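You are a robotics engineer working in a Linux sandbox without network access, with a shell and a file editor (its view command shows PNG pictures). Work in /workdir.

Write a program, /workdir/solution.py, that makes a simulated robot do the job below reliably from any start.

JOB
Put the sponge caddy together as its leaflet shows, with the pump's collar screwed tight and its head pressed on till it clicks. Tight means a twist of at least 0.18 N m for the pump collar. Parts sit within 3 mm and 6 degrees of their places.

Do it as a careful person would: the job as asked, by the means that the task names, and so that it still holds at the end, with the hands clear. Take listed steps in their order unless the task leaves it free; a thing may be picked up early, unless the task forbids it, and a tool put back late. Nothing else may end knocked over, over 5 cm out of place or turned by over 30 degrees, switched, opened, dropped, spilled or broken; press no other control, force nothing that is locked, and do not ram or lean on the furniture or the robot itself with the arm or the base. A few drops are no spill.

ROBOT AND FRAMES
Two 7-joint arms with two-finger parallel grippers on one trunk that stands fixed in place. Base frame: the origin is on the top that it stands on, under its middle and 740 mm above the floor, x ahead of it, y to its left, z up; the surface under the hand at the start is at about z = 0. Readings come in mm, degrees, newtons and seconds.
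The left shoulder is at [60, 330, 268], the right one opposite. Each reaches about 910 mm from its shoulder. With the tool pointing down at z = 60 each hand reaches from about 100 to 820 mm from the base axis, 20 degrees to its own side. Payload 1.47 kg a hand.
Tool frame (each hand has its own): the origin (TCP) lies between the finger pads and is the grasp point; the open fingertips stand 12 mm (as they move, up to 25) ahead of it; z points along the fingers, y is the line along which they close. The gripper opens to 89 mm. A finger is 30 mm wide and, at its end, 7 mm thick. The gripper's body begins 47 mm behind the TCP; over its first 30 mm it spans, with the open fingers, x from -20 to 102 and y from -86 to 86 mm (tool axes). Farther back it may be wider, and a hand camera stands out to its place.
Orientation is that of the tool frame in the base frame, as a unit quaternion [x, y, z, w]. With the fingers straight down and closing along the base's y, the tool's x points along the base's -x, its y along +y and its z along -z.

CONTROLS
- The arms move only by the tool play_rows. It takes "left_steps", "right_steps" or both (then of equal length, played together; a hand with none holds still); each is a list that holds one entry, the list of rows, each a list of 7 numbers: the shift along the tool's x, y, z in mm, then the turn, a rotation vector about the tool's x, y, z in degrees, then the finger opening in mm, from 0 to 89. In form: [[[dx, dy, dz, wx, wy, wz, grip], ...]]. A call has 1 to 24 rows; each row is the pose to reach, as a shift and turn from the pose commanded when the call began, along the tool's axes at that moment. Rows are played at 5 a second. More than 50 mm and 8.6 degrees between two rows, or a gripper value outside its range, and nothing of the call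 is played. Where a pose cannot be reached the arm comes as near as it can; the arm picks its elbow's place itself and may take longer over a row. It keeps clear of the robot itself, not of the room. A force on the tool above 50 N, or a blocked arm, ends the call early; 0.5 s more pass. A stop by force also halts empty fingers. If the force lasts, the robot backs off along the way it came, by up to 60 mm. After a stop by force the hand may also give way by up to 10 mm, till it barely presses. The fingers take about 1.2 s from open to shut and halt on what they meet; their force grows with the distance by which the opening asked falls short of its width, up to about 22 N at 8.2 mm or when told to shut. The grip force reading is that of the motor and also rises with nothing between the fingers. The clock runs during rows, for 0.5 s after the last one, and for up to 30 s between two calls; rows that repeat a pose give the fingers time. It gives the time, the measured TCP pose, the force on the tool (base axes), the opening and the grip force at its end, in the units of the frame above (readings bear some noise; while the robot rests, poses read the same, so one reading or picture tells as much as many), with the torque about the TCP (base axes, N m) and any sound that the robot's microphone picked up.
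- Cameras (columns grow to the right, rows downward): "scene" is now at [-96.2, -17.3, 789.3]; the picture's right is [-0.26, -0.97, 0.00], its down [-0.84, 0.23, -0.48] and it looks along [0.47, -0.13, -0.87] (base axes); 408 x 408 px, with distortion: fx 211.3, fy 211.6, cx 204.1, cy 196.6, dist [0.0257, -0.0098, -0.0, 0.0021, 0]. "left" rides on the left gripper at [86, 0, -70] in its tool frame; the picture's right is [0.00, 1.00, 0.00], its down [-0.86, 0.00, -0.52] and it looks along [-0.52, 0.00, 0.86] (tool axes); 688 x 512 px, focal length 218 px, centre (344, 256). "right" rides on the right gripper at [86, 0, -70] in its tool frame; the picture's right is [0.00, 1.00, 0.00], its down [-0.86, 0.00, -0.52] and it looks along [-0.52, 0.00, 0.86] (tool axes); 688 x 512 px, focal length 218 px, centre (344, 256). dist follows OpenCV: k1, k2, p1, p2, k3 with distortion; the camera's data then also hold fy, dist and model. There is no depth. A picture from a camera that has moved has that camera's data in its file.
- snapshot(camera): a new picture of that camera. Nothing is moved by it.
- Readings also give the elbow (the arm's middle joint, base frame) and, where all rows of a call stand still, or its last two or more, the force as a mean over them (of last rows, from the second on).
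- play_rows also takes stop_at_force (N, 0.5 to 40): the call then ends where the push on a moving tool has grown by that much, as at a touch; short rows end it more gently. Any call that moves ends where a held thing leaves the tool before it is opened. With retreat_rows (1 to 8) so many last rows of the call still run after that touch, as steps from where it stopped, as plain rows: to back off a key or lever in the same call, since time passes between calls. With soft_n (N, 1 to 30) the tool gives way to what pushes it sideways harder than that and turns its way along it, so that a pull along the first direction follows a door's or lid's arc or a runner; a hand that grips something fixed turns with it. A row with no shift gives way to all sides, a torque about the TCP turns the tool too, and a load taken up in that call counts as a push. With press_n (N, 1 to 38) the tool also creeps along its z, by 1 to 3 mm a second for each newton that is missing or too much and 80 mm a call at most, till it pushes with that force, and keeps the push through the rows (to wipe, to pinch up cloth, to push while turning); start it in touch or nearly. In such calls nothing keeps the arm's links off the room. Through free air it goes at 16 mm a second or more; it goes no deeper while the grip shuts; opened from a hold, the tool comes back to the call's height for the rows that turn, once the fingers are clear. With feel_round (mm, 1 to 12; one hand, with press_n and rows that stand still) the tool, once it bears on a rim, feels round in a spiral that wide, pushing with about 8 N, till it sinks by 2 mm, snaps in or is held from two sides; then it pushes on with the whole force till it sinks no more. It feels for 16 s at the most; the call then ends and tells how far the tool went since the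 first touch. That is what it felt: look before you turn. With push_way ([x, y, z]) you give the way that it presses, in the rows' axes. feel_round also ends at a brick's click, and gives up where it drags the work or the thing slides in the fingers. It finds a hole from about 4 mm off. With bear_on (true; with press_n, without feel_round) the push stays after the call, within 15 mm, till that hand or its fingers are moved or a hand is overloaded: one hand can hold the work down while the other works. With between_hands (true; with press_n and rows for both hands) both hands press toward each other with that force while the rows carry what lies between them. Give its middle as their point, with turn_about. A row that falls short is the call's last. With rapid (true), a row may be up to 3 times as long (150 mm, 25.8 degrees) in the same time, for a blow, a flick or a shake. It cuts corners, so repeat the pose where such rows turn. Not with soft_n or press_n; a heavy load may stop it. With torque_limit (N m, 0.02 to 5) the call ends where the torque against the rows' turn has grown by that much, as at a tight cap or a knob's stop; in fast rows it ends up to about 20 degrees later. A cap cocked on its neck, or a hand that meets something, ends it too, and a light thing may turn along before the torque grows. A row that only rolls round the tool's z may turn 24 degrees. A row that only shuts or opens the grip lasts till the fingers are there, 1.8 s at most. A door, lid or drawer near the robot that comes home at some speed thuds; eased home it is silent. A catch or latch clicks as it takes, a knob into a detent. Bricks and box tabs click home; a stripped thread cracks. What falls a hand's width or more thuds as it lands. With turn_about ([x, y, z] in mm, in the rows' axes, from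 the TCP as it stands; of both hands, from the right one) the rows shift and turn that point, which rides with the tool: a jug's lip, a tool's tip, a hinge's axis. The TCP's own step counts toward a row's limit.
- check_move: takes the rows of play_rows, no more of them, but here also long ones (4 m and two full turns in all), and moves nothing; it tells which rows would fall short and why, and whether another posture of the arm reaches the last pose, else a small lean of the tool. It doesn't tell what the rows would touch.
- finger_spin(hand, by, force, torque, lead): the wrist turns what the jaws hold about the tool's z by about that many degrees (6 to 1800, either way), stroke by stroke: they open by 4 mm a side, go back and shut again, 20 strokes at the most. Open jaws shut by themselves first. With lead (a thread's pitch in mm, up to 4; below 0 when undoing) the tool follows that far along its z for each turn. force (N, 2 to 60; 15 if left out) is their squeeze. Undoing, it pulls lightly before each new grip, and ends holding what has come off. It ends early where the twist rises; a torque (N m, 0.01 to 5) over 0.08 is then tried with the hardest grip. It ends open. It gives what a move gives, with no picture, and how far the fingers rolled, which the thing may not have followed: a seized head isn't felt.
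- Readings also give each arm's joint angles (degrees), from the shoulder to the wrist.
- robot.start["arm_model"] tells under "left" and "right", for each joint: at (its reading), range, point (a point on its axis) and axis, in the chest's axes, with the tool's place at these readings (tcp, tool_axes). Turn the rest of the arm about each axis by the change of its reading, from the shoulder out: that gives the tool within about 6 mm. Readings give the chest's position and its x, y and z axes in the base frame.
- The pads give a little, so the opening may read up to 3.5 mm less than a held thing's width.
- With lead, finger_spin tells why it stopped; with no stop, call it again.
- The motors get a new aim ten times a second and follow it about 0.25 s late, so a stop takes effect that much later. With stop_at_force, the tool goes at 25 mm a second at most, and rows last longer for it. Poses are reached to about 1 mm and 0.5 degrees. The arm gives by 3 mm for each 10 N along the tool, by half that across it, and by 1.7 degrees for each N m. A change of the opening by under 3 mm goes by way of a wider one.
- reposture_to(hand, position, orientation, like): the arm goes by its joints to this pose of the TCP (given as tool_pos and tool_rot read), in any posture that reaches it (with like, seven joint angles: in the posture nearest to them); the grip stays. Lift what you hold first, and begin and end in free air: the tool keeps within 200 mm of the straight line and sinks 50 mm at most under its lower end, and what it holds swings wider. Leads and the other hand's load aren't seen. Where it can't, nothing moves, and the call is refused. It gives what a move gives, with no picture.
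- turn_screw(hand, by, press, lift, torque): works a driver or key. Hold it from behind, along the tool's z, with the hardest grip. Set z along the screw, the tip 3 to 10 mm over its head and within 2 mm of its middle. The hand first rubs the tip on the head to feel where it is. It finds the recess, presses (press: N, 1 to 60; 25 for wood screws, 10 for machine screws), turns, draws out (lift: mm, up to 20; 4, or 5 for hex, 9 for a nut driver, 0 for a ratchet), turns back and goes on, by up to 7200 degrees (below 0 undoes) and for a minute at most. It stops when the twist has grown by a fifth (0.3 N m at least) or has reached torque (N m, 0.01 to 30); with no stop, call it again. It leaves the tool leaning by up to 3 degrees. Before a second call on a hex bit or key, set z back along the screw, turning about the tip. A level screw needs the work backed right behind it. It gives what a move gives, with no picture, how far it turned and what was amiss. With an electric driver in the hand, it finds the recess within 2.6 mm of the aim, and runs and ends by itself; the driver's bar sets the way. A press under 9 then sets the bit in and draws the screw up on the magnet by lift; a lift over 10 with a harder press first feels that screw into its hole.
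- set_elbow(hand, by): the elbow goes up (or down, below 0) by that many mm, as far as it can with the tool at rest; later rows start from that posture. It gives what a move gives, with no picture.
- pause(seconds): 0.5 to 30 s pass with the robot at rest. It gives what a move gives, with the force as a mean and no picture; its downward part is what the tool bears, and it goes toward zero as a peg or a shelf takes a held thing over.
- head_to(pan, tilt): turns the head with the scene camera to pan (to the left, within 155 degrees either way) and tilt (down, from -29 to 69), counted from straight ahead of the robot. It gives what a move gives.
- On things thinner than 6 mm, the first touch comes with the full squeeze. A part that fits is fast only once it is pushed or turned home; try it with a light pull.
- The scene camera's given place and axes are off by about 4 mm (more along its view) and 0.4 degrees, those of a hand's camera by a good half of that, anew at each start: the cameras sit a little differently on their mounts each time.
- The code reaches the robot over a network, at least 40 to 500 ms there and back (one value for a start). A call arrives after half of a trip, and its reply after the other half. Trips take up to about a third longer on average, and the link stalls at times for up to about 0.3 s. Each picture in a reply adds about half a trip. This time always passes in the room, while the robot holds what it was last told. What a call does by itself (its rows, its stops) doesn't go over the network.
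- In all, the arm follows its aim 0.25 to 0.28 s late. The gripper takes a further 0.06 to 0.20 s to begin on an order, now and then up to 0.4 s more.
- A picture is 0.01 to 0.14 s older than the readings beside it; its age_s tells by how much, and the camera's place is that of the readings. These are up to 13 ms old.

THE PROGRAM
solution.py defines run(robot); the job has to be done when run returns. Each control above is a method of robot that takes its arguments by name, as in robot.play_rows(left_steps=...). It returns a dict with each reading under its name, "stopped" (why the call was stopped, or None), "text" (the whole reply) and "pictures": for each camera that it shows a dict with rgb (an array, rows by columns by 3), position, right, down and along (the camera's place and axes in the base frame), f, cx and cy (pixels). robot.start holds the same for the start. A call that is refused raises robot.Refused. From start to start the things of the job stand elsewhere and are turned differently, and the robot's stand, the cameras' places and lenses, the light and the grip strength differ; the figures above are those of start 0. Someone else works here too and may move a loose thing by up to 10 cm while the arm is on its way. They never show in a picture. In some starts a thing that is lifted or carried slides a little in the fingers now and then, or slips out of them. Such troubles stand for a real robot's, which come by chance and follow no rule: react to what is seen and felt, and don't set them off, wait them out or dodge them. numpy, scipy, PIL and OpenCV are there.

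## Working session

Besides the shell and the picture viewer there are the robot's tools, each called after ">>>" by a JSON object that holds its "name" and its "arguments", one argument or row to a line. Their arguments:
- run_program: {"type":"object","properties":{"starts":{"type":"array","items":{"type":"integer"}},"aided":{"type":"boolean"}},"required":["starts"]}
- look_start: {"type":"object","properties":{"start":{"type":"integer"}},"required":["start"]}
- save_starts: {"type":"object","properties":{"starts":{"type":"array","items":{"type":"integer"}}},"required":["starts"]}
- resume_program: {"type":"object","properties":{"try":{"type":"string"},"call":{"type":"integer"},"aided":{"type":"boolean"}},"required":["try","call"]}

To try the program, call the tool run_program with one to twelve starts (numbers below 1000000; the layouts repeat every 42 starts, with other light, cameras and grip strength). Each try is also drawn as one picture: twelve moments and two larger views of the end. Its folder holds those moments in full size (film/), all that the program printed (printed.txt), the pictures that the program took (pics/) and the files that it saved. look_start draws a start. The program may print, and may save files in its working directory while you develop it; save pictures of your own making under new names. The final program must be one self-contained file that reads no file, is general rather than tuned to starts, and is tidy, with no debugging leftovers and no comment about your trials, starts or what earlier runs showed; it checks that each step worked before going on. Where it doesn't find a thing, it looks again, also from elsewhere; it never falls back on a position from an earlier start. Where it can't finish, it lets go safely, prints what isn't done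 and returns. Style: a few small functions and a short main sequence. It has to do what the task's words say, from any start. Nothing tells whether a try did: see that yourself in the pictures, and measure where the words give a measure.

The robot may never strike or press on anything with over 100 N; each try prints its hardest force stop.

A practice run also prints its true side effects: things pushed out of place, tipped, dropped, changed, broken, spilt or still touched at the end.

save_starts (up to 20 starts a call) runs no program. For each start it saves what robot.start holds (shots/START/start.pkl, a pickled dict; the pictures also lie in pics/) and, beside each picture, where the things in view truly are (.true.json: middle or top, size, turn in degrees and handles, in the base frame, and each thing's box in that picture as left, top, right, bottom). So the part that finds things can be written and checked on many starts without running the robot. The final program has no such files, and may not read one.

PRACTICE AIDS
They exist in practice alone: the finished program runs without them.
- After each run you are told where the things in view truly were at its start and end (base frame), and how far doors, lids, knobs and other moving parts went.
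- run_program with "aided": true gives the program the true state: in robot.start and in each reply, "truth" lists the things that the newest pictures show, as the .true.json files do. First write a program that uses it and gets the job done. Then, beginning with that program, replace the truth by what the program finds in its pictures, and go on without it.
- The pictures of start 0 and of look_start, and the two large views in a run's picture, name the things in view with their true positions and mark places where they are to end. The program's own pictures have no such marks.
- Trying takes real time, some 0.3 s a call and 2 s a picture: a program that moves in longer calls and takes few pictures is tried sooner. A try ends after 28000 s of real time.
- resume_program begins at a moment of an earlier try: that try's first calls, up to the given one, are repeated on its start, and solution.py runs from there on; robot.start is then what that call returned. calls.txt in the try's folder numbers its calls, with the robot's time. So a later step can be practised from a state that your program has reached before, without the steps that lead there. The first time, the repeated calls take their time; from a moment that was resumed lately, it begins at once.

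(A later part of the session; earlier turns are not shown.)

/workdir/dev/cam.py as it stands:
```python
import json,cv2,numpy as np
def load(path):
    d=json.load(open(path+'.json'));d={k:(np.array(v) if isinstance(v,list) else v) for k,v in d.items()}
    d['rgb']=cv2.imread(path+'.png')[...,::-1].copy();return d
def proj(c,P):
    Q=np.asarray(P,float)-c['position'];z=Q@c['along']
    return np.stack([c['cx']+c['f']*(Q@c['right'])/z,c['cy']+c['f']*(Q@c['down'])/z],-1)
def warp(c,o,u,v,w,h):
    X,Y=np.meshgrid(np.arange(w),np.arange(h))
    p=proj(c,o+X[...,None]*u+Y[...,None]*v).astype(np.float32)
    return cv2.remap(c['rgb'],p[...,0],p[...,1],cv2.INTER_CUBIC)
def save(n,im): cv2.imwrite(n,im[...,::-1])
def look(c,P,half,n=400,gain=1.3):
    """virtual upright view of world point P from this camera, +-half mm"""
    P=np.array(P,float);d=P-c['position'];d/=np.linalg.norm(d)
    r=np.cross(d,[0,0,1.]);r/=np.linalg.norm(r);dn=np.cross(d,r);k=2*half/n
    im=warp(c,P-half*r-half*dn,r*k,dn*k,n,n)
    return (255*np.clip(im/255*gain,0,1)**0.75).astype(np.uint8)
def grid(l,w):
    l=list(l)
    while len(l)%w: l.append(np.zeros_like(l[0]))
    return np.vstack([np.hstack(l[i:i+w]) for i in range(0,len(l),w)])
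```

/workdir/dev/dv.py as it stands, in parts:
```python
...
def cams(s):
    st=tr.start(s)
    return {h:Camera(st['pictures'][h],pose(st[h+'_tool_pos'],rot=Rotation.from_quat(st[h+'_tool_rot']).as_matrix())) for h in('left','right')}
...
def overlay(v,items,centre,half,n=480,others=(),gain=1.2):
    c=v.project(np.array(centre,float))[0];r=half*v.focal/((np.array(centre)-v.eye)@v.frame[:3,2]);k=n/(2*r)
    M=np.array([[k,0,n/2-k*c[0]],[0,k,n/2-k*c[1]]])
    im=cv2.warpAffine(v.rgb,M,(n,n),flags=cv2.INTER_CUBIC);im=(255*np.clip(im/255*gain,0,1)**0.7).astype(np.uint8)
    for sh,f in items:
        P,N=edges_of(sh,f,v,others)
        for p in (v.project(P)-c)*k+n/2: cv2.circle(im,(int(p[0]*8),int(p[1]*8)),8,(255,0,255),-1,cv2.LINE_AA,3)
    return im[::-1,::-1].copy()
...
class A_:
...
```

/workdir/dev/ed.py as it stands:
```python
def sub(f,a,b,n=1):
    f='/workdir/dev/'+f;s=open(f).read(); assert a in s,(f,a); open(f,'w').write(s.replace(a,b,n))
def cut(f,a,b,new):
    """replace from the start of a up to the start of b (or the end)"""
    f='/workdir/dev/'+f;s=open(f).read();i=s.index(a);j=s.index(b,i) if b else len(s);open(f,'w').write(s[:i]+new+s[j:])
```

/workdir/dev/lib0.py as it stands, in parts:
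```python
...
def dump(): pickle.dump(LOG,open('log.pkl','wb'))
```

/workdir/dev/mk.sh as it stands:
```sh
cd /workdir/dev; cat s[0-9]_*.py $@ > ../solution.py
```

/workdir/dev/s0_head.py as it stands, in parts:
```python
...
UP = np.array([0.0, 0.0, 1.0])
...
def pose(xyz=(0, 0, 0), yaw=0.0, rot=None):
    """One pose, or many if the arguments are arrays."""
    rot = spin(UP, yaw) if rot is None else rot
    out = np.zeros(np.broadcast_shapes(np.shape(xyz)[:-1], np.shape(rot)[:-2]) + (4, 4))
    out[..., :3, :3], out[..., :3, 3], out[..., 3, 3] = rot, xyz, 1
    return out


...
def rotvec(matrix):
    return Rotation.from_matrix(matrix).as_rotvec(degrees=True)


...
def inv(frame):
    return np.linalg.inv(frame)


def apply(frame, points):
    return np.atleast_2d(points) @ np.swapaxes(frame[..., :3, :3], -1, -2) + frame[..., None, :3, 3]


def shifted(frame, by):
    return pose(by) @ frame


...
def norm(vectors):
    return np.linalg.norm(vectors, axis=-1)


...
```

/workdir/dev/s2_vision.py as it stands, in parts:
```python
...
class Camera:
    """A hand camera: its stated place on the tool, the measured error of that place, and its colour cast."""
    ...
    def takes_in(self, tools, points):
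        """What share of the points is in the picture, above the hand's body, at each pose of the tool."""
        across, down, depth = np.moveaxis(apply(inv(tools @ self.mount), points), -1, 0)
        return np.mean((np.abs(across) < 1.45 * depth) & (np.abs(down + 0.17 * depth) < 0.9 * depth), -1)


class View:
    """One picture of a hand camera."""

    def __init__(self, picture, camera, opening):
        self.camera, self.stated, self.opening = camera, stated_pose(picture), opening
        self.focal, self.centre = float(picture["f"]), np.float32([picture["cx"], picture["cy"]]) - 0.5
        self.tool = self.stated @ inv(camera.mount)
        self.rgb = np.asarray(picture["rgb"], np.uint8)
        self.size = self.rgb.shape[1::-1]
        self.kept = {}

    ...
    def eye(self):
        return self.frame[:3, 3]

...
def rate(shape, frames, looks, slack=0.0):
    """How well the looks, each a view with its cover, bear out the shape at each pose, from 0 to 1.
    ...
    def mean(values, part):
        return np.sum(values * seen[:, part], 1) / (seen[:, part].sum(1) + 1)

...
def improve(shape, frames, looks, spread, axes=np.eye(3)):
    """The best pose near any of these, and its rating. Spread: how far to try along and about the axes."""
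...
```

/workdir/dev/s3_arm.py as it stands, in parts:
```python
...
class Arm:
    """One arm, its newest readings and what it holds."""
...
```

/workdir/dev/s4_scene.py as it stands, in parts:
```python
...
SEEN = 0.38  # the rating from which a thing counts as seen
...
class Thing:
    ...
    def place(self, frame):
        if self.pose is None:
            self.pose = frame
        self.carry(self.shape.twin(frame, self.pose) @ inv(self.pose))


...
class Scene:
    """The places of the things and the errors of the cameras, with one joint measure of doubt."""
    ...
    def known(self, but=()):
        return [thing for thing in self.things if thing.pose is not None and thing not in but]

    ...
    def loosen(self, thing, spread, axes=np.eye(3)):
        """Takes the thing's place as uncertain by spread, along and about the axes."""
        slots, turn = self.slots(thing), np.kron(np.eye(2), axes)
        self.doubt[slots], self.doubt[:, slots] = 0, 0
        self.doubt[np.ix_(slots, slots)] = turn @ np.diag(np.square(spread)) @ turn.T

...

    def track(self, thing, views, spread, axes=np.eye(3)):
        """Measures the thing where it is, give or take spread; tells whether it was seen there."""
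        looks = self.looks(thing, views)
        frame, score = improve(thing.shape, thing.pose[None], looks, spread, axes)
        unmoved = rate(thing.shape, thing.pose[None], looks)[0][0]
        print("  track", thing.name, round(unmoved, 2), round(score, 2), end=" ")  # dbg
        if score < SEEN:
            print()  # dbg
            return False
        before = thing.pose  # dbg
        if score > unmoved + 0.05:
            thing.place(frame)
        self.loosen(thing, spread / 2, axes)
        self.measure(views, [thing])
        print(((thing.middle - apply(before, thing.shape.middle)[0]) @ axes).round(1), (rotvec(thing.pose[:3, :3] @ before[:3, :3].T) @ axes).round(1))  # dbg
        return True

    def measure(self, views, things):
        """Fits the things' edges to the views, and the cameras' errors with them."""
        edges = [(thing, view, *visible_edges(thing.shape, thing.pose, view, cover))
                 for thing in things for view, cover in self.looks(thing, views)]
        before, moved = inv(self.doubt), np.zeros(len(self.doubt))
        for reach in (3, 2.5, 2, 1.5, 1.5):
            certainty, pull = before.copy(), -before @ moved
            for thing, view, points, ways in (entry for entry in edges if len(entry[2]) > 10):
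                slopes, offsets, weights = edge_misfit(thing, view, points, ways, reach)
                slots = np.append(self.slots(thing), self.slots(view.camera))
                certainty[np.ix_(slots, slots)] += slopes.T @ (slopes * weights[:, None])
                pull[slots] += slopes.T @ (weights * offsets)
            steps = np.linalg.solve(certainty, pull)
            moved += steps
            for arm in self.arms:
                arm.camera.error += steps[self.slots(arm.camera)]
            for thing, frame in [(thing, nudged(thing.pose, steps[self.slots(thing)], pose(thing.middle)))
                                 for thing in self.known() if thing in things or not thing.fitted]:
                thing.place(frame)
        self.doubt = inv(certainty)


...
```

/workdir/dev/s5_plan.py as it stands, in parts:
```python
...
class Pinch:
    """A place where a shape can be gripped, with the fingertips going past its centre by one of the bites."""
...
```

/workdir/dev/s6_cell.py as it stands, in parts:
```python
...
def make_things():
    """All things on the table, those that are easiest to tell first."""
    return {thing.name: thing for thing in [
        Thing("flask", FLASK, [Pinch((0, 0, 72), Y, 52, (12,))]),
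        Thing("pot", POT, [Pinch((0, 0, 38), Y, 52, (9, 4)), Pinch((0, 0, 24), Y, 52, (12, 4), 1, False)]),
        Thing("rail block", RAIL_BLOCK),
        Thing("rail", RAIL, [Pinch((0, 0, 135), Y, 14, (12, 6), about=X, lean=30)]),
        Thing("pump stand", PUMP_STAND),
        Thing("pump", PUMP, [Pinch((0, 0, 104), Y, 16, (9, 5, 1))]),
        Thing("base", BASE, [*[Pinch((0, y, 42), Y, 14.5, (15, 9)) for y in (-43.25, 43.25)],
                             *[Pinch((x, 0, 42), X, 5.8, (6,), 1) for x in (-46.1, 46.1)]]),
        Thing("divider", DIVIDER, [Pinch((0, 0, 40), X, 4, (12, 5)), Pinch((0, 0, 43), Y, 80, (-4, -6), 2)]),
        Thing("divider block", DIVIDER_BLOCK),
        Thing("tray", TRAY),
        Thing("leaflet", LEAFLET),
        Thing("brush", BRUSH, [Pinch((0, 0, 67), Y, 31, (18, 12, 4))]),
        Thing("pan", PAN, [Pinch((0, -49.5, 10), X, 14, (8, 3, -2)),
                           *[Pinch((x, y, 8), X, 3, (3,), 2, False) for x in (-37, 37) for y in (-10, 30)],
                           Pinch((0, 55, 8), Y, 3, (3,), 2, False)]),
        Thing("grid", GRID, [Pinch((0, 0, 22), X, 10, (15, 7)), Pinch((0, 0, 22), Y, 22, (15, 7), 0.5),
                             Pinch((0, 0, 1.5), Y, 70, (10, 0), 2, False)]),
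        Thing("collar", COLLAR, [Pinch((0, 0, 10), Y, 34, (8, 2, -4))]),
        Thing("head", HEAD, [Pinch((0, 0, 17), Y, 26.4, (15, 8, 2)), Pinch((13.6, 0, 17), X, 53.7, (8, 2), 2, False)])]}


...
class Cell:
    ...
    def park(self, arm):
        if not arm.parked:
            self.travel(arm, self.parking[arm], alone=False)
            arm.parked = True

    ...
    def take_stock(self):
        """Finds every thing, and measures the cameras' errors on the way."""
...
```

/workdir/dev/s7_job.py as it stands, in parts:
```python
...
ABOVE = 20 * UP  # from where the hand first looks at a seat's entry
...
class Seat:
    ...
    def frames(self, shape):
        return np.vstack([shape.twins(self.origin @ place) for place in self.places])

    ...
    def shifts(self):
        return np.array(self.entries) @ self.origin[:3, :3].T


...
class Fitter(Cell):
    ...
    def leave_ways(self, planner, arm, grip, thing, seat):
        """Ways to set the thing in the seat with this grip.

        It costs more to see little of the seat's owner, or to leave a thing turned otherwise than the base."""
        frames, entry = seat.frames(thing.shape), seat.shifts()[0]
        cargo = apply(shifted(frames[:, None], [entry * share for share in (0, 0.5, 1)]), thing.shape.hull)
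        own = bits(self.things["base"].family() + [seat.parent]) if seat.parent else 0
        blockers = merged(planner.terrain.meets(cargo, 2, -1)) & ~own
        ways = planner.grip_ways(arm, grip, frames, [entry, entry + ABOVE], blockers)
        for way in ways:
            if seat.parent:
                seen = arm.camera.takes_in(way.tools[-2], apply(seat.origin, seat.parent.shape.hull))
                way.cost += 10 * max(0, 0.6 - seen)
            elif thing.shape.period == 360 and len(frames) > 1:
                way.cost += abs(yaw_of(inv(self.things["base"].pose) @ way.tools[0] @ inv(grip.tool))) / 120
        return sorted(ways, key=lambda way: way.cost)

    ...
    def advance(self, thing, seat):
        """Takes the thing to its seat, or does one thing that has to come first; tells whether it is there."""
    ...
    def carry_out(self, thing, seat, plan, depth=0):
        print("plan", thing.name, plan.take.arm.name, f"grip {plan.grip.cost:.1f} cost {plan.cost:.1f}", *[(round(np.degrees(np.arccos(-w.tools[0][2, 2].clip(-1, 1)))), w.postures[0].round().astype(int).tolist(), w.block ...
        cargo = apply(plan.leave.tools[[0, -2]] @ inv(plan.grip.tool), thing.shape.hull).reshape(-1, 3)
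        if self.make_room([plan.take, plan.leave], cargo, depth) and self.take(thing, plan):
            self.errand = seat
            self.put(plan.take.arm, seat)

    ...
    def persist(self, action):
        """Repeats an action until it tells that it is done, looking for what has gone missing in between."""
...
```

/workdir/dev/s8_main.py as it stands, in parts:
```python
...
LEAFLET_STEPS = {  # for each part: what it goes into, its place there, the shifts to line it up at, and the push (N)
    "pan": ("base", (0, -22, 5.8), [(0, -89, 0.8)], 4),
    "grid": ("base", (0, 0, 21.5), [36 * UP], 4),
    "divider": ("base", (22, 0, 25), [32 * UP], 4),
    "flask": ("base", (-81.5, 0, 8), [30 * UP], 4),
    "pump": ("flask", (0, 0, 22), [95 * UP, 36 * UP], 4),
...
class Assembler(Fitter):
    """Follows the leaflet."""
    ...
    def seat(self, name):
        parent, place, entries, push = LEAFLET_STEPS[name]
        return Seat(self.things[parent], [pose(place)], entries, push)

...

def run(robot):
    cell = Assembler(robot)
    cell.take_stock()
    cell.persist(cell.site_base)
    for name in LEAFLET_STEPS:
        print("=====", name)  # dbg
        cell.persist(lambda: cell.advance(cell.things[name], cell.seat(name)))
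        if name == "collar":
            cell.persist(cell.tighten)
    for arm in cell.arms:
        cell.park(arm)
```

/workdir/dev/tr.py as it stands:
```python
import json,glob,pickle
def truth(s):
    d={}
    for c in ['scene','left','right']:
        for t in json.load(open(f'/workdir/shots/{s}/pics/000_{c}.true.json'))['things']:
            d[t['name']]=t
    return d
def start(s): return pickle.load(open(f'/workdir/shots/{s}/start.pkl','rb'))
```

>>> {"name": "run_program", "arguments": {
  "starts": [4]
}}

```text
start 4: the program crashed; ended at 542 s after 249 calls; force stops 0; side effects: caddy pan is still touched; picture: runs/022_start4/film.png
truly, at the start (base frame, mm): caddy base middle [400.0, -172.0, 27.0], turned 95.0 degrees; drip pan middle [200.0, -278.0, 11.0], turned 176.0 degrees; drain grid middle [329.0, -387.0, 16.0], turned -15.0 degrees; sponge divider middle [450.0, -404.0, 30.0], turned -94.0 degrees; soap flask middle [181.0, -167.0, 56.0], turned -19.0 degrees; pump unit middle [539.0, -3.0, 76.0], turned -87.0 degrees; brush pot middle [127.0, -4.0, 24.0], turned -120.0 degrees; knob brush middle [321.0, 0.0, 40.0], turned 164.0 degrees; rail bow middle [524.0, -227.0, 75.0], turned -96.0 degrees; pump collar middle [668.0, 52.0, 10.0], turned -86.0 degrees; pump head middle [141.0, -88.0, 11.0], turned -29.0 degrees; turned pump stand middle [539.0, -3.0, 50.0], turned -87.0 degrees; slotted block middle [450.0, -404.0, 11.0], turned -94.0 degrees; long drilled block middle [525.0, -227.0, 17.0], turned -96.0 degrees; scrap tray middle [305.0, 200.0, 11.0], turned 0.0 degrees; leaflet middle [686.0, -222.0, 133.0], turned -90.0 degrees
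truly, at the end (base frame, mm): caddy base middle [354.0, -132.0, 27.0], turned 19.0 degrees; drip pan middle [393.0, -241.0, 16.0], turned 20.0 degrees; drain grid middle [329.0, -387.0, 16.0], turned -15.0 degrees; sponge divider middle [450.0, -404.0, 30.0], turned -94.0 degrees; soap flask middle [181.0, -167.0, 56.0], turned -19.0 degrees; pump unit middle [539.0, -3.0, 76.0], turned -87.0 degrees; brush pot middle [127.0, -4.0, 24.0], turned -120.0 degrees; knob brush middle [321.0, 0.0, 40.0], turned 164.0 degrees; rail bow middle [524.0, -227.0, 75.0], turned -96.0 degrees; pump collar middle [668.0, 52.0, 10.0], turned -86.0 degrees; pump head middle [141.0, -88.0, 11.0], turned -29.0 degrees; slotted block middle [450.0, -404.0, 11.0], turned -94.0 degrees; long drilled block middle [525.0, -227.0, 17.0], turned -96.0 degrees; leaflet middle [686.0, -222.0, 133.0], turned -90.0 degrees; turned pump stand middle [539.0, -3.0, 50.0], turned -87.0 degrees
n [ 0.2 -0.  -0.8] [0.5 1.1 0.6] None 
plan pan right grip 1.7 cost 3.7 (15, [40, 18, 0, 132, 31, 23, 102], 0) (15, [16, 0, 0, 153, 30, 31, 61], 0)
  track pan 0.33 0.54 [-0.8 -4.4  0.1] [0.  0.  1.9]
plan pan right grip 1.7 cost 4.4 (15, [39, 18, 0, 132, 31, 24, 99], 0) (15, [16, 0, 0, 153, 30, 31, 61], 0)
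  track pan 0.53 0.54 [-0.1  0.4 -0. ] [ 0.  -0.   0.2]
gripped pan 14.0 [-0.3  0.1  0.4]
  track base 0.35 0.41 [-1.2  2.8  0.1] [ 0.  -0.  -1.8]
  track pan 0.14 0.42 [-0.9  0.4 -1.4] [-0.3 -1.   1. ]
  track base 0.2 0.32 
  track base 0.2 0.33 
the base is no longer where it was; trying again
search base 0.64 [[-0.0, 0.0, 1.0], [356.7, -132.0, 0.0]]
  track base 0.64 0.64 [-0.9 -0.5 -0. ] [ 0.  -0.   0.1]
  track base 0.3 0.4 [-1.8  3.3 -0. ] [-0.  -0.   1.4]
  track pan 0.39 0.45 [-1.5 -0.7  1.5] [ 0.2 -0.6  0. ]
  track base 0.18 0.31 
  track base 0.18 0.33 
the base is no longer where it was; trying again
search base 0.64 [[-0.0, -0.0, 1.0], [356.2, -133.9, -0.0]]
  track base 0.64 0.65 [-0.5 -0.3  0. ] [ 0.  -0.   0.1]
  track base 0.34 0.41 [-0.9 -1.1  0. ] [-0.   0.   0.2]
  track pan 0.38 0.47 [ 2.2  0.6 -1.1] [ 0.9  0.1 -0.2]
  track base 0.21 0.31 
  track base 0.21 0.32 
Traceback (most recent call last):
  File "solution.py", line 1788, in run
    cell.persist(lambda: cell.advance(cell.things[name], cell.seat(name)))
    ~~~~~~~~~~~~^^^^^^^^^^^^^^^^^^^^^^^^^^^^^^^^^^^^^^^^^^^^^^^^^^^^^^^^^^
  File "solution.py", line 1642, in persist
    if action():
       ~~~~~~^^
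  File "solution.py", line 1788, in <lambda>
    cell.persist(lambda: cell.advance(cell.things[name], cell.seat(name)))
                         ~~~~~~~~~~~~^^^^^^^^^^^^^^^^^^^^^^^^^^^^^^^^^^^^
  File "solution.py", line 1476, in advance
    self.put(holder, self.errand)
    ~~~~~~~~^^^^^^^^^^^^^^^^^^^^^
  File "solution.py", line 1600, in put
    if self.insert(arm, seat):
       ~~~~~~~~~~~^^^^^^^^^^^
  File "solution.py", line 1578, in insert
    home = self.line_up(arm, seat)
  File "solution.py", line 1564, in line_up
    self.look_at_caddy(views, seat.parent)
    ~~~~~~~~~~~~~~~~~~^^^^^^^^^^^^^^^^^^^^
  File "solution.py", line 1556, in look_at_caddy
    raise Missing(base, "is no longer where it was")
<run_path>.Missing: the base is no longer where it was
```

```bash
cd /workdir/dev
grep -v '^$' ../runs/022_start4/printed.txt | cut -c1-170 | head -50; ls ../runs/022_start4/pics/*.png | xargs -n1 basename | tr '\n' ' '
```

```text
search flask 0.7 [[0.0, -0.0, 1.0], [182.9, -167.4, 0.0]]
search pot 0.7 [[-0.0, -0.0, 1.0], [128.0, -4.1, 0.0]]
search rail block 0.75 [[-0.0, -0.0, 1.0], [524.4, -227.0, 0.0]]
search pump stand 0.61 [[0.0, 0.0, 1.0], [537.9, -2.6, -0.0]]
search base 0.66 [[-0.0, -0.0, 1.0], [400.5, -171.0, 0.0]]
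search divider 0.61 [[-0.0, -0.0, 1.0], [449.2, -403.1, 5.0]]
search tray 0.61 [[-0.0, -0.0, 1.0], [307.0, 199.2, -0.0]]
search leaflet 0.51 [[0.5, -0.0, 0.9], [595.3, -222.3, 1.0]]
search brush 0.6 [[-0.0, -0.0, 1.0], [320.7, -0.5, 0.1]]
search pan 0.6 [[-0.0, 0.0, 1.0], [200.4, -278.0, -0.0]]
search grid 0.62 [[0.0, -0.0, 1.0], [328.9, -385.2, 0.0]]
search collar 0.74 [[-0.0, 0.0, 1.0], [668.3, 51.5, 0.1]]
search head 0.65 [[0.0, 0.0, 1.0], [130.1, -81.3, -0.0]]
site [ 401. -172.] 95.0 [inf]
site [ 335. -154.] 140.0 [ 3.6  0.2  0.8  0.2  0.2  0.2 -0.9  0.4  0.2  0.1  0.4]
site [ 355. -134.] 20.0 [ 1.9  0.1  0.7  0.1  0.1  0.1 -0.8  0.3  0.2  0.1  0.6]
plan base left grip 0.0 cost 0.8 (0, [52, 42, 0, 86, 0, 52, -32], 0) (0, [58, 36, 0, 97, 0, 47, -102], 0)
  track base 0.56 0.62 [0.3 1.2 0.1] [ 0.1 -0.  -0.1]
gripped base 14.3 [ 0.6 -0.3 -0.4]
  track base 0.32 0.46 [ 0.2 -0.5  0.9] [ 1.1  0.1 -0. ]
  track base 0.41 0.52 [ 0.1 -0.7  0.3] [-0.2 -0.  -0.1]
insert base [ 0.6 -0.1 -0.4] [-1.1  1.  -5.5] stopped in row 4 (left hand): the force on the tool changed by as much as was asked; the commanded pose now lies on the row'
===== pan
set aside pan
plan pan left grip 2.0 cost 2.9 (0, [74, 44, 0, 87, 0, 49, -21], 0) (0, [40, 14, 0, 138, 0, 28, 100], 0)
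  track pan 0.38 0.53 [ 4.4 -3.2 -0. ] [ 0.   0.1 -0.6]
set aside pan
plan pan left grip 2.0 cost 2.9 (0, [73, 45, 0, 85, 0, 50, -22], 0) (0, [40, 14, 0, 138, 0, 28, 100], 0)
  track pan 0.49 0.58 [-3.5  4.9  0. ] [-0.  -0.   0.4]
set aside pan
plan pan left grip 2.0 cost 2.9 (0, [73, 44, 0, 87, 0, 49, -21], 0) (0, [40, 14, 0, 138, 0, 28, 100], 0)
  track pan 0.53 0.56 [-0.2 -0.1 -0. ] [ 0.  -0.  -0.1]
gripped pan 2.8 [-0.5  0.5  0.1]
  track pan 0.19 0.49 [-2.5 -1.5  1.5] [-0.7 -0.2 -0.1]
  track pan 0.32 0.42 [0.1 0.2 0.9] [-0.1  0.2 -0. ]
insert pan [ 0.1  0.1 -2. ] [-0.4 -0.8 -0.2] None 
plan pan left grip 1.2 cost 4.1 (0, [44, 19, 0, 128, 0, 33, -76], 0) (0, [59, 41, 0, 89, 0, 50, -11], 0)
  track pan 0.28 0.52 [ 3.3  3.8 -0. ] [-0.   0.   0.1]
plan pan left grip 1.2 cost 4.1 (0, [43, 19, 0, 128, 0, 33, -77], 0) (0, [59, 41, 0, 89, 0, 50, -11], 0)
  track pan 0.42 0.5 [-0.3 -0.5  0. ] [-0.1 -0.  -0.1]
gripped pan 14.3 [0.5 1.  0.1]
the pan slipped out of the fingers; trying again
search pan 0.59 [[0.0, -0.0, 1.0], [431.0, 46.2, 0.0]]
  track pan 0.59 0.58 [-0.9  0.1 -0. ] [-0.   0.  -0.3]
plan pan left grip 0.6 cost 4.3 (0, [43, 20, 0, 127, 0, 33, -77], 0) (0, [59, 42, 0, 89, 0, 49, -12], 0)
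  track pan 0.45 0.51 [-0.4  0.1  0. ] [-0.  0. -0.]
gripped pan 14.3 [-0.5  0.4  0.4]
  track base 0.12 0.17 
  track base 0.12 0.23 
the base is no longer where it was; trying again
000_left.png 000_right.png 000_scene.png 007_right.png 009_right.png 013_right.png 015_right.png 019_right.png 021_right.png 025_right.png 027_right.png 035_left.png 044_left.png 047_left.png 054_left.png 059_left.png 063_left.png 067_left.png 075_left.png 078_left.png 084_left.png 089_left.png 093_left.png 104_left.png 106_left.png 111_left.png 119_left.png 126_right.png 128_right.png 134_left.png 136_left.png 142_left.png 149_right.png 156_right.png 159_right.png 166_left.png 169_left.png 176_right.png 179_right.png 185_left.png 188_left.png 193_right.png 195_right.png 204_left.png 206_left.png 209_left.png 212_left.png 215_left.png 217_left.png 220_left.png 222_left.png 228_right.png 230_right.png 235_right.png 240_right.png 244_right.png 251_right.png 254_right.png 260_left.png 262_left.png 268_right.png 270_right.png 276_left.png 278_left.png 284_right.png 286_right.png 
```

```bash
cd /workdir/dev; cat > rec.py <<'EOF'


# ---- dev recorder
import pickle as _pk
_N=[0];_LOG=[]
_picture=Arm.picture
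def _pic(self):
    v=_picture(self);_N[0]+=1;v.number=_N[0]
    _pk.dump(dict(stated=v.stated,opening=v.opening,hand=self.name,focal=v.focal,centre=v.centre,mount=self.camera.mount,shade=self.camera.table_shade,rgb=cv2.imencode('.png',v.rgb)[1]),open(f'v{_N[0]:03d}.pkl','wb'))
    return v
Arm.picture=_pic
def _state(sc): return dict(poses={t.name:(t.pose,t.fitted) for t in sc.things},errors={a.name:a.camera.error.copy() for a in sc.arms},doubt=sc.doubt.copy(),mat=sc.mat,loads={a.name:a.load and a.load.name for a in sc.arms})
def _wrap(name):
    inner=getattr(Scene,name)
    def outer(self,thing,views,*a,**k):
        e=dict(kind=name,thing=thing.name,views=[v.number for v in views],args=a,before=_state(self))
        print(f'[{len(_LOG)}]',end='')
        e['result']=inner(self,thing,views,*a,**k);e['after']=_state(self);_LOG.append(e)
        _pk.dump(e,open(f'e{len(_LOG)-1:03d}.pkl','wb'))
        return e['result']
    setattr(Scene,name,outer)
_wrap('track');_wrap('search')
EOF
python3 - <<'EOF'
from dv import *
ims=[cv2.imread(f'/workdir/runs/022_start4/pics/{n}.png') for n in ('119_left','142_left','156_right','159_right')]
cv2.imwrite('a.png',np.vstack([np.hstack(ims[:2]),np.hstack(ims[2:])]))
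EOF
grep -n -i "left the tool" ../runs/022_start4/calls.txt | cut -c1-300; sed -n 100,108p ../runs/022_start4/calls.txt | cut -c1-250
```

```text
100 242.4 s play_rows
101 244.7 s reposture_to
102 246.3 s play_rows
103 246.8 s snapshot
104 248.9 s play_rows
105 249.4 s snapshot
106 254.2 s reposture_to
107 255.8 s play_rows
108 259.4 s reposture_to
```

View /workdir/dev/a.png

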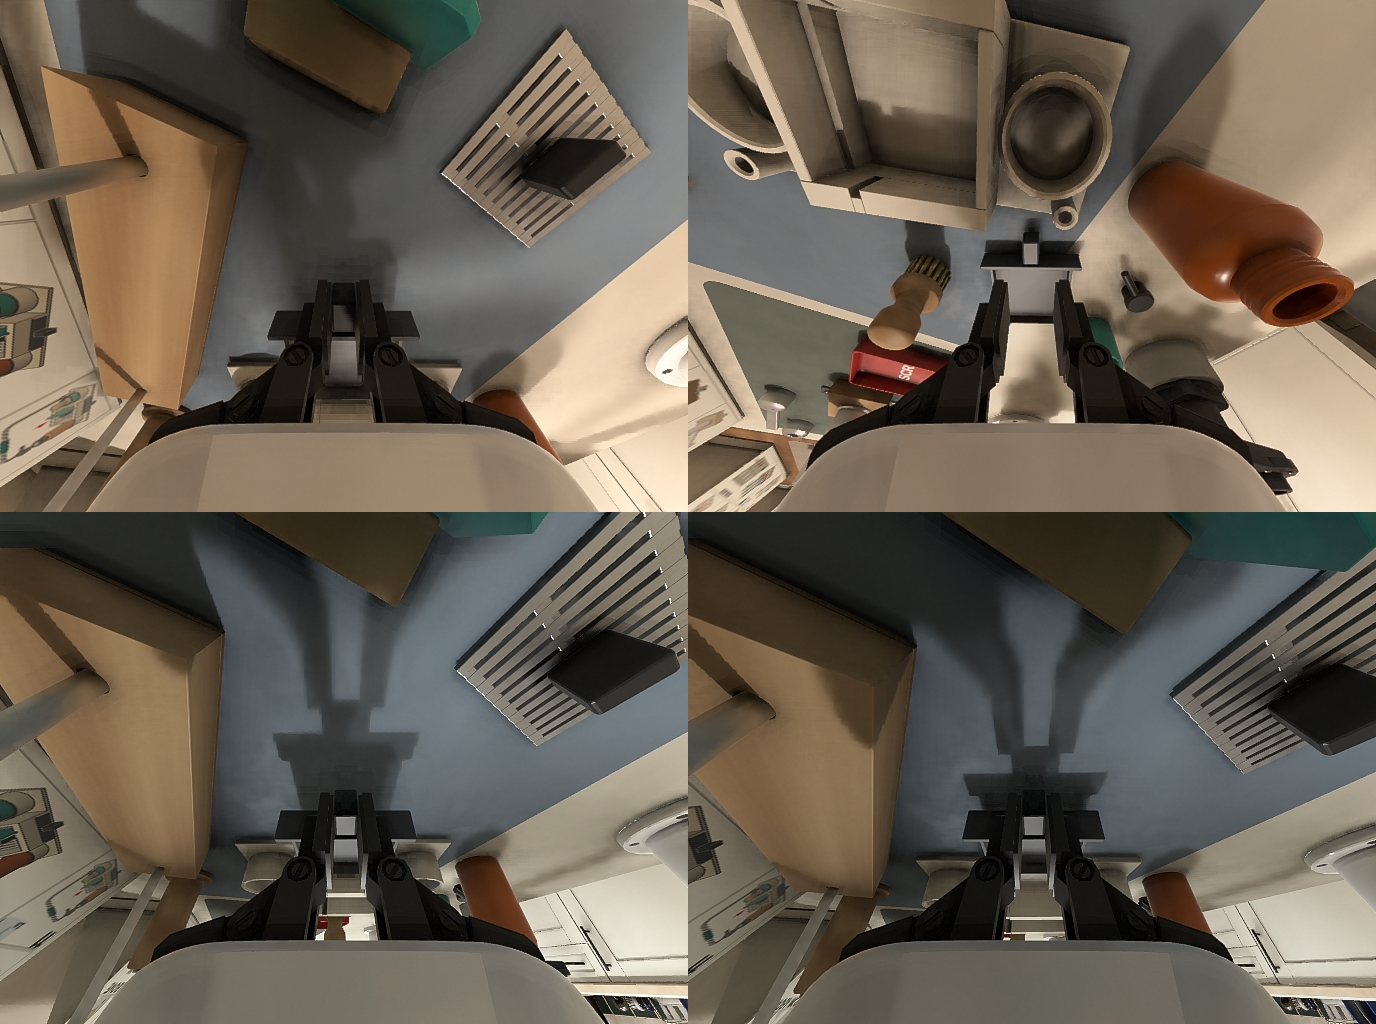

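```bash
cd /workdir/dev; python3 - <<'EOF'
from ed import *
cut('s2_vision.py','        """What share of the points','\n\nclass View','''        """What share of the points is in the picture and clear of the hand, at each pose of the tool."""
        across, down, depth = np.moveaxis(apply(inv(tools @ self.mount), points), -1, 0)
        lowest = np.minimum(0.05 * depth + 0.6 * np.abs(across), 0.7 * depth)
        return np.mean((np.abs(across) < 1.45 * depth) & (down > -1.1 * depth) & (down < lowest), -1)
''')
sub('s7_job.py','''                seen = arm.camera.takes_in(way.tools[-2], apply(seat.origin, seat.parent.shape.hull))
                way.cost += 10 * max(0, 0.6 - seen)
''','''                seen = arm.camera.takes_in(way.tools[-2], apply(seat.origin, seat.parent.shape.hull))
                way.cost += 20 * max(0, 0.4 - seen)
''')
cut('s8_main.py','def run(robot):',None,'''def run(robot):
    cell = Assembler(robot)
    cell.take_stock()
    cell.persist(cell.site_base)
    for name in LEAFLET_STEPS:
        print("=====", name)  # dbg
        try:
            cell.persist(lambda: cell.advance(cell.things[name], cell.seat(name)))
            if name == "collar":
                cell.persist(cell.tighten)
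        except Failed as trouble:
            print("NOT DONE", name, trouble)
            return
    for arm in cell.arms:
        cell.park(arm)
''')
EOF
python3 off.py -v 4 | cut -c1-170 | grep -v '^set' & python3 off.py 2; wait; bash mk.sh rec.py
```

```text
site [ 400. -172.] 95.0 [inf]
site [ 335. -154.] 140.0 [ 6.9  0.2  0.8  0.2  0.2  0.2 -0.7  0.3  0.2  0.1  0.4]
site [ 355. -134.] 20.0 [ 2.2  0.1  0.7  0.1  0.1  0.1 -0.3  0.4  0.3  0.1  0.6]
site [ 275. -134.] 120.0 [5.6 0.3 0.9 0.2 0.1 0.1 0.2 0.4 0.2 0.2 0.4]
site [ 355. -154.] -0.0 [ 2.4  0.2  0.8  0.1  0.1  0.1 -0.3  0.4  0.3  0.2  0.5]
site [ 355. -174.] 160.0 [ 2.2  0.2  0.8  0.2  0.3  0.2 -1.   0.3  0.2  0.1  0.5]
site [375. -74.] 20.0 [ 7.1  0.2  0.8  0.1  0.1  0.1 -0.1  0.3  0.3  0.1  0.4]
site [ 395. -155.] -120.0 [ 2.9  0.2  0.8  0.1  0.1  0.1 -1.3  0.5  0.3  0.1  0.5]
site [ 355. -174.] -140.0 [ 2.2  0.1  0.7  0.1  0.1  0.1 -0.8  0.3  0.3  0.1  0.5]
site [ 415. -175.] -100.0 [ 2.2  0.4  1.   0.1  0.1  0.1 -1.6  0.5  0.4  0.2  0.4]
site [ 415. -115.] -100.0 [ 2.3  0.5  1.   0.1  0.1  0.1 -1.5  0.4  0.4  0.1  0.4]
site [ 295. -134.] 100.0 [ 7.   0.2  0.8  0.1  0.2  0.1 -0.1  0.4  0.2  0.2  0.4]
site [315. -74.] 100.0 [ 7.   0.3  0.9  0.1  0.1  0.1 -0.6  0.3  0.2  0.2  0.4]
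plan base left grip 0.0 cost 0.4 (0, [52, 42, 0, 86, 0, 52, -33], 0) (0, [56, 30, 0, 107, 0, 43, 36], 0)
===== pan
plan pan left grip 0.0 cost 3.0 (0, [76, 36, 0, 102, 0, 42, -18], 8) (0, [32, 18, 0, 131, 0, 30, -88], 0)
plan flask left grip 0.0 cost 0.3 (0, [76, 19, 0, 118, 0, 43, -3], 0) (0, [64, -1, 0, 145, 0, 36, 4], 0)
plan pan left grip 0.0 cost 0.4 (0, [76, 36, 0, 102, 0, 42, -18], 0) (0, [75, 31, 0, 111, 0, 39, -45], 0)
plan pan left grip 2.2 cost 4.5 (30, [71, 25, 0, 124, 66, 24, -109], 0) (30, [46, 25, 0, 121, 57, 32, -113], 0)
===== grid
plan grid right grip 0.0 cost 1.3 (0, [-12, -11, 0, 168, 0, 23, -87], 0) (0, [28, -5, 0, 157, 0, 28, -42], 0)
===== divider
plan divider right grip 0.6 cost 1.2 (0, [-11, 3, 0, 144, 0, 33, -7], 0) (0, [31, -14, 0, 158, 0, 36, -39], 0)
===== flask
plan flask right grip 0.0 cost 0.5 (0, [62, -7, 0, 152, 0, 35, 2], 0) (0, [19, -1, 0, 144, 0, 37, -36], 0)
===== pump
plan pump right grip 0.0 cost 0.3 (0, [34, 27, 0, 98, 0, 56, 1], 0) (0, [19, -9, 0, 140, 0, 49, -6], 0)
===== collar
plan collar right grip 1.1 cost 1.9 (15, [37, 63, 0, 54, -17, 61, -94], 0) (15, [20, 4, 0, 125, -1, 66, -4], 0)
screw 2.0 left [ 46.  34.   0. 108.  96.  38.  49.] [ 19.  -7.   0. 141.  -0.  47. 114.] 0
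 ['stopped', 'text', 'left_tool_pos', 'left_tool_rot', 'left_joint angles', 'left_gripper_width', 'left_contact_force', 'left_wrist_torque', 'right_tool_pos', 'right_tool
===== head
plan head right grip 0.0 cost 1.5 (0, [74, -13, 0, 172, 0, 21, 103], 0) (0, [19, -11, 0, 138, 0, 53, 114], 0)
===== pot
plan pot left grip 0.0 cost 0.8 (0, [79, -3, 0, 155, 0, 28, 19], 0) (0, [65, 24, 0, 116, 0, 41, 30], 0)
===== brush
plan brush left grip 0.0 cost 0.3 (0, [52, 6, 0, 138, 0, 36, 6], 0) (0, [65, 21, 0, 115, 0, 44, 0], 0)
===== rail
plan rail right grip 0.0 cost 1.2 (30, [9, 31, 0, 87, 7, 91, 103], 0) (30, [36, -5, 0, 136, -17, 75, 64], 0)
4 ok  52s 402 maxcost 4.5 ['SITES13', 'MOVED', 'pan>pan', 'pan>flask']
2 ok  69s 410 maxcost 6.5 ['SITES13', 'MOVED', '>head', 'pan>pan']
```

```bash
cd /workdir/dev; python3 - <<'EOF'
from ed import *
sub('s6_cell.py','Pinch((0, -49.5, 10), X, 14, (8, 3, -2))','Pinch((0, -49.5, 10), X, 14, (8, 3, 0.8))')
sub('s8_main.py','[(0, -89, 0.8)], 4)','[(0, -89, 50), (0, -89, 0.8)], 4)')
cut('s7_job.py','        frames, entry = seat.frames','        own = bits','''        frames, shifts = seat.frames(thing.shape), seat.shifts()[::-1]
        cargo = apply(shifted(frames[:, None], [0 * UP, shifts[0] / 2, *shifts]), thing.shape.hull)
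''')
sub('s7_job.py','frames, [entry, entry + ABOVE], blockers)','frames, [*shifts, shifts[-1] + ABOVE], blockers)')
sub('s7_job.py','takes_in(way.tools[-2]','takes_in(way.tools[-1]')
sub('s7_job.py','20 * max(0, 0.4 - seen)','20 * max(0, 0.3 - seen)')
sub('s7_job.py','plan.leave.tools[[0, -2]]','plan.leave.tools[[0, 3]]')
cut('s4_scene.py','    def track(','    def measure(','''    def track(self, thing, views, spread, axes=np.eye(3)):
        """Measures the thing where it is, give or take spread; false if the views show that it is not there."""
        looks = self.looks(thing, views)
        (unmoved,), (worth,) = rate(thing.shape, thing.pose[None], looks)
        print("  track", thing.name, f"worth {worth:.2f} unmoved {unmoved:.2f}", end=" ")  # dbg
        if worth < 0.15:
            print()  # dbg
            return True
        frame, score = improve(thing.shape, thing.pose[None], looks, spread, axes)
        print(f"best {score:.2f}", end=" ")  # dbg
        if score < 1.1 * SEEN * worth / (worth + 0.1):
            print()  # dbg
            return False
        before = thing.pose  # dbg
        if score > unmoved + 0.05:
            thing.place(frame)
        self.loosen(thing, spread / 2, axes)
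        self.measure(views, [thing])
        print(((thing.middle - apply(before, thing.shape.middle)[0]) @ axes).round(1), (rotvec(thing.pose[:3, :3] @ before[:3, :3].T) @ axes).round(1))  # dbg
        return True

''')
EOF
python3 off.py -v 4 | cut -c1-170 | grep  'site\|pan' & python3 off.py 2; wait; bash mk.sh rec.py
```

```text
site [ 400. -172.] 95.0 [inf]
site [ 335. -154.] 140.0 [ 0.6  0.2  0.8  0.2  0.2  0.2 -0.7  0.3  0.2  0.1  0.4]
===== pan
plan pan left grip 0.0 cost 3.3 (0, [76, 36, 0, 102, 0, 42, -18], 8) (0, [53, 29, 0, 113, 0, 38, -77], 0)
plan pan left grip 0.0 cost 0.8 (0, [76, 36, 0, 102, 0, 42, -18], 0) (0, [53, 29, 0, 113, 0, 38, -77], 0)
4 ok  16s 372 maxcost 3.3 ['SITES2', 'MOVED', 'pan>flask']
2 ok  25s 458 maxcost 6.1 ['SITES2', 'MOVED', 'pan>pan', 'pan>flask', 'pan>head']
```

>>> {"name": "run_program", "arguments": {
  "starts": [4]
}}

```text
start 4: the program ran to its end; ended at 532 s after 249 calls; force stops 0; side effects: none; picture: runs/023_start4/film.png
truly, at the start (base frame, mm): caddy base middle [400.0, -172.0, 27.0], turned 95.0 degrees; drip pan middle [200.0, -278.0, 11.0], turned 176.0 degrees; drain grid middle [329.0, -387.0, 16.0], turned -15.0 degrees; sponge divider middle [450.0, -404.0, 30.0], turned -94.0 degrees; soap flask middle [181.0, -167.0, 56.0], turned -19.0 degrees; pump unit middle [539.0, -3.0, 76.0], turned -87.0 degrees; brush pot middle [127.0, -4.0, 24.0], turned -120.0 degrees; knob brush middle [321.0, 0.0, 40.0], turned 164.0 degrees; rail bow middle [524.0, -227.0, 75.0], turned -96.0 degrees; pump collar middle [668.0, 52.0, 10.0], turned -86.0 degrees; pump head middle [141.0, -88.0, 11.0], turned -29.0 degrees; turned pump stand middle [539.0, -3.0, 50.0], turned -87.0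 degrees; slotted block middle [450.0, -404.0, 11.0], turned -94.0 degrees; long drilled block middle [525.0, -227.0, 17.0], turned -96.0 degrees; scrap tray middle [305.0, 200.0, 11.0], turned 0.0 degrees; leaflet middle [686.0, -222.0, 133.0], turned -90.0 degrees
truly, at the end (base frame, mm): caddy base middle [328.0, -155.0, 27.0], turned 139.0 degrees; drip pan middle [346.0, -136.0, 19.0], turned 138.0 degrees; drain grid middle [329.0, -387.0, 16.0], turned -15.0 degrees; sponge divider middle [450.0, -404.0, 30.0], turned -94.0 degrees; soap flask middle [481.0, 74.0, 56.0], turned 25.0 degrees; pump unit middle [539.0, -3.0, 76.0], turned -87.0 degrees; brush pot middle [127.0, -4.0, 24.0], turned -120.0 degrees; knob brush middle [321.0, 0.0, 40.0], turned 164.0 degrees; rail bow middle [524.0, -227.0, 75.0], turned -96.0 degrees; pump collar middle [668.0, 52.0, 10.0], turned -86.0 degrees; pump head middle [141.0, -88.0, 11.0], turned -29.0 degrees; slotted block middle [450.0, -404.0, 11.0], turned -94.0 degrees; long drilled block middle [525.0, -227.0, 17.0], turned -96.0 degrees; leaflet middle [686.0, -222.0, 133.0], turned -90.0 degrees
]
insert pan [57.7 66.7  1.2] [ 0.7  0.2 -0.2] stopped in row 3 (left hand): the force on the tool changed by as much as was asked; the commanded pose now lies on the row's line, as far along as the tool got 
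felt [ 3.9  8.3 -0.5] [ 0.2 -0.4 -0.4] None time_s: 194.6
left_tool_pos: [383.8, -93.6, 36.6]
left_tool_rot: [-0.407, 0.914, 0.0, 0.002]
left_contact_force: [0.2, -0.4, -0.4]
left_mean force: [0.04, 0.3, -0.43]
left_wrist_torque: [0.0, -0.03, -0.04]
left_gripper_width: 13.8
left_gripper_force: 20.0
left_joint angles: [49.6, 27.8, 3.2, 113.7, -2.7, 38.5, -77.4]
left_elbow: [175.7, 187.5, 501.6]
right_tool_pos: [332.1, -429.4, 537.7]
right_tool_rot: [0.985, -0.174, -0.002, 0.003]
right_contact_force: [0.5, -0.5, 0.3]
right_mean force: [0.02, 0.02, 0.05]
right_wrist_torque: [-0.02, 0.0, 0.01]
right_gripper_width: 88.7
right_gripper_force: 
insert pan [0.2 0.3 0.4] [0.2 0.7 0. ] stopped in row 5 (left hand): the force on the tool changed by as much as was asked; the commanded pose now lies on the row's line, as far along as the tool got 
[26]  track base worth 0.98 unmoved 0.29 best 0.47 [-3.7  0.1  0. ] [ 0.   0.  -0.9]
[27]  track pan worth 0.62 unmoved 0.35 best 0.58 [-0.3 -2.4  3.6] [-3.4 -1.6  0.1]
the pan does not sit right; trying again
set aside pan
plan pan left grip 2.2 cost 4.5 (32, [43, 28, 0, 116, 49, 43, -128], 0) (30, [34, 8, 0, 146, 38, 47, -147], 0)
[28]  track pan worth 0.80 unmoved 0.40 best 0.53 [ 1.5  2.  -0.1] [-0.   0.   0.2]
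gripped pan 14.1 [ 0.   0.4 -0.1]
the pan slipped out of the fingers; trying again
[29]search pan 0.3 [[-0.0, 0.1, -1.0], [523.4, -387.3, 18.5]]
[30]search pan 0.24 [[0.0, 0.1, -1.0], [525.2, -387.2, 18.6]]
the pan was not found; trying again
[31]search pan 0.33 [[0.0, -0.0, 1.0], [520.1, -392.4, -0.1]]
[32]search pan 0.3 [[0.0, 0.0, 1.0], [515.6, -65.5, 0.0]]
the pan was not found; trying again
[33]search pan 0.36 [[0.1, -0.1, -1.0], [459.4, -268.1, 18.5]]
[34]search pan 0.31 [[-0.0, 0.0, 1.0], [532.9, -66.1, 0.0]]
the pan was not found; trying again
[35]search pan 0.33 [[0.0, 0.0, 1.0], [528.2, -62.9, 0.0]]
[36]search pan 0.3 [[-0.0, -0.0, 1.0], [529.1, -68.4, 0.0]]
the pan was not found; trying again
[37]search pan 0.38 [[0.0, 0.1, -1.0], [556.0, 99.5, 18.5]]
[38]search pan 0.31 [[0.0, -0.0, 1.0], [533.7, -65.1, -0.1]]
the pan was not found; trying again
[39]search pan 0.3 [[0.0, -0.1, -1.0], [414.1, 166.4, 18.5]]
[40]search pan 0.3 [[0.0, -0.0, 1.0], [532.3, -66.4, -0.0]]
NOT DONE pan the pan was not found
```

```bash
cd /workdir/dev; cat >> dv.py <<'EOF'

def rdir(run,s=None): return sorted(glob.glob(f'/workdir/runs/{run:03d}_start{"*" if s is None else s}'))[0]
def loadview(d,n,errors):
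    r=pickle.load(open(f'{d}/v{n:03d}.pkl','rb'));c=Camera.__new__(Camera);c.mount,c.table_shade,c.error=r['mount'],r['shade'],errors[r['hand']].copy()
    F=r['stated'];v=View(dict(position=F[:3,3],right=F[:3,0],down=F[:3,1],along=F[:3,2],f=r['focal'],cx=r['centre'][0]+.5,cy=r['centre'][1]+.5,rgb=cv2.imdecode(r['rgb'],1)),c,r['opening']);v.hand=r['hand'];v.number=n
    return v
def event(run,k,s=None,when='after'):
    """-> entry, scene (with state), things, views"""
    d=rdir(run,s);e=pickle.load(open(f'{d}/e{k:03d}.pkl','rb'));st=e[when];s=int(d.split('start')[-1])
    views=[loadview(d,n,st['errors']) for n in e['views']];cm=cams(s%42)
    for v in views: cm[v.hand]=v.camera
    for v in views: v.camera=cm[v.hand]
    for h in cm: cm[h].error=st['errors'][h].copy()
    things=make_things();sc=Scene([A_(tr.start(s%42),h,cm[h]) for h in cm],list(things.values()),st['mat']);sc.doubt=st['doubt']
    for n,(p,f) in st['poses'].items():
        if n in things: things[n].pose,things[n].fitted=p,f
    return e,sc,things,views
def show(run,ks,s=None,n=520,half=None,when='after',cols=3,gain=1.2):
    ims=[]
    for k in ks:
        e,sc,th,vs=event(run,k,s,when);t=th[e['thing']]
        im=overlay(vs[-1],[(t.shape,t.pose)],t.middle,half or norm(t.shape.size)*0.62,n,[(o.shape,o.pose) for o in sc.known([t])],gain)
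        cv2.putText(im,f"{k} {t.name}",(5,20),0,0.6,(255,255,0),2);ims.append(im)
    while len(ims)%cols: ims.append(ims[0]*0)
    cv2.imwrite('/workdir/dev/a.png',np.vstack([np.hstack(ims[i:i+cols]) for i in range(0,len(ims),cols)])[...,::-1])
EOF
cat > pr.sh <<'EOF'
cat /workdir/runs/$1_start${2:-*}/printed.txt | grep -v '^$' | grep -v '^\(left_\|right_\|chest\|head \|time_s\)' | sed 's/stopped in row \([0-9]*\) ([a-z]* hand): the force on the tool changed.*/FORCE/' | cut -c1-${3:-150}
EOF
bash pr.sh 023 | sed -n 16,56p; python3 -c "
from dv import *
show(23,[18,20,21,22,23,24,25,26,27])"
```

```text
plan base left grip 0.0 cost 0.6 (0, [52, 42, 0, 86, 0, 52, -32], 0) (0, [56, 28, 0, 111, 0, 42, 16], 0)
[13]  track base worth 0.94 unmoved 0.55 best 0.62 [-0.1  1.3  0. ] [-0.1  0.   0. ]
gripped base 14.0 [-0.7 -0.2 -1.4]
[14]  track base worth 0.70 unmoved 0.33 best 0.43 [ 5.1 -0.4  0.3] [ 1.4 -1.   0.2]
[15]  track base worth 0.70 unmoved 0.40 best 0.45 [-0.1  0.1  0.2] [-0.1  0.1  0. ]
insert base [0.2 0.3 1. ] [ 0.4  0.3 -7.8] FORCE
===== pan
plan pan left grip 0.0 cost 3.3 (0, [76, 36, 0, 102, 0, 42, -19], 8) (0, [53, 29, 0, 113, 0, 38, -77], 0)
set aside flask
plan flask left grip 0.0 cost 0.3 (0, [76, 19, 0, 118, 0, 43, 3], 0) (0, [31, 16, 0, 123, 0, 41, 1], 0)
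[16]  track flask worth 1.00 unmoved 0.60 best 0.72 [0.3 1.4 0. ] [ 0.1 -0.   0. ]
gripped flask 51.2 [-0.5  0.6  0.3]
[17]  track flask worth 0.89 unmoved 0.57 best 0.66 [-1.2 -0.2 -1.2] [ 0.1 -0.1 -0. ]
[18]  track flask worth 0.88 unmoved 0.58 best 0.63 [ 1.2  0.2 -0.2] [ 0. -1. -0.]
insert flask [ 0.3 -0.3  1.5] [ 0.2 -0.2  0.3] FORCE
plan pan left grip 0.0 cost 0.8 (0, [76, 36, 0, 102, 0, 42, -19], 0) (0, [53, 29, 0, 113, 0, 38, -77], 0)
[19]  track pan worth 1.00 unmoved 0.34 best 0.56 [ 1.1  1.9 -0. ] [-0.   0.   0.1]
gripped pan 13.8 [ 0.6 -0.5 -0.3]
[20]  track base worth 0.00 unmoved 0.00 
[21]  track pan worth 0.97 unmoved 0.26 best 0.47 [-2.5  0.3  3.8] [-0.5 -0.5  0.2]
[22]  track base worth 0.00 unmoved 0.00 
[23]  track pan worth 0.92 unmoved 0.37 best 0.47 [ 0.5  0.2 -0.1] [ 0.1  0.1 -0.1]
[24]  track base worth 0.00 unmoved 0.00 
[25]  track pan worth 0.92 unmoved 0.37 best 0.42 [-0.6 -0.4 -0.3] [ 0.2  0.5 -0.4]
insert pan [57.7 66.7  1.2] [ 0.7  0.2 -0.2] FORCE
felt [ 3.9  8.3 -0.5] [ 0.2 -0.4 -0.4] None time_s: 194.6
insert pan [0.2 0.3 0.4] [0.2 0.7 0. ] FORCE
[26]  track base worth 0.98 unmoved 0.29 best 0.47 [-3.7  0.1  0. ] [ 0.   0.  -0.9]
[27]  track pan worth 0.62 unmoved 0.35 best 0.58 [-0.3 -2.4  3.6] [-3.4 -1.6  0.1]
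the pan does not sit right; trying again
set aside pan
plan pan left grip 2.2 cost 4.5 (32, [43, 28, 0, 116, 49, 43, -128], 0) (30, [34, 8, 0, 146, 38, 47, -147], 0)
[28]  track pan worth 0.80 unmoved 0.40 best 0.53 [ 1.5  2.  -0.1] [-0.   0.   0.2]
gripped pan 14.1 [ 0.   0.4 -0.1]
the pan slipped out of the fingers; trying again
[29]search pan 0.3 [[-0.0, 0.1, -1.0], [523.4, -387.3, 18.5]]
[30]search pan 0.24 [[0.0, 0.1, -1.0], [525.2, -387.2, 18.6]]
the pan was not found; trying again
[31]search pan 0.33 [[0.0, -0.0, 1.0], [520.1, -392.4, -0.1]]
[32]search pan 0.3 [[0.0, 0.0, 1.0], [515.6, -65.5, 0.0]]
the pan was not found; trying again
```

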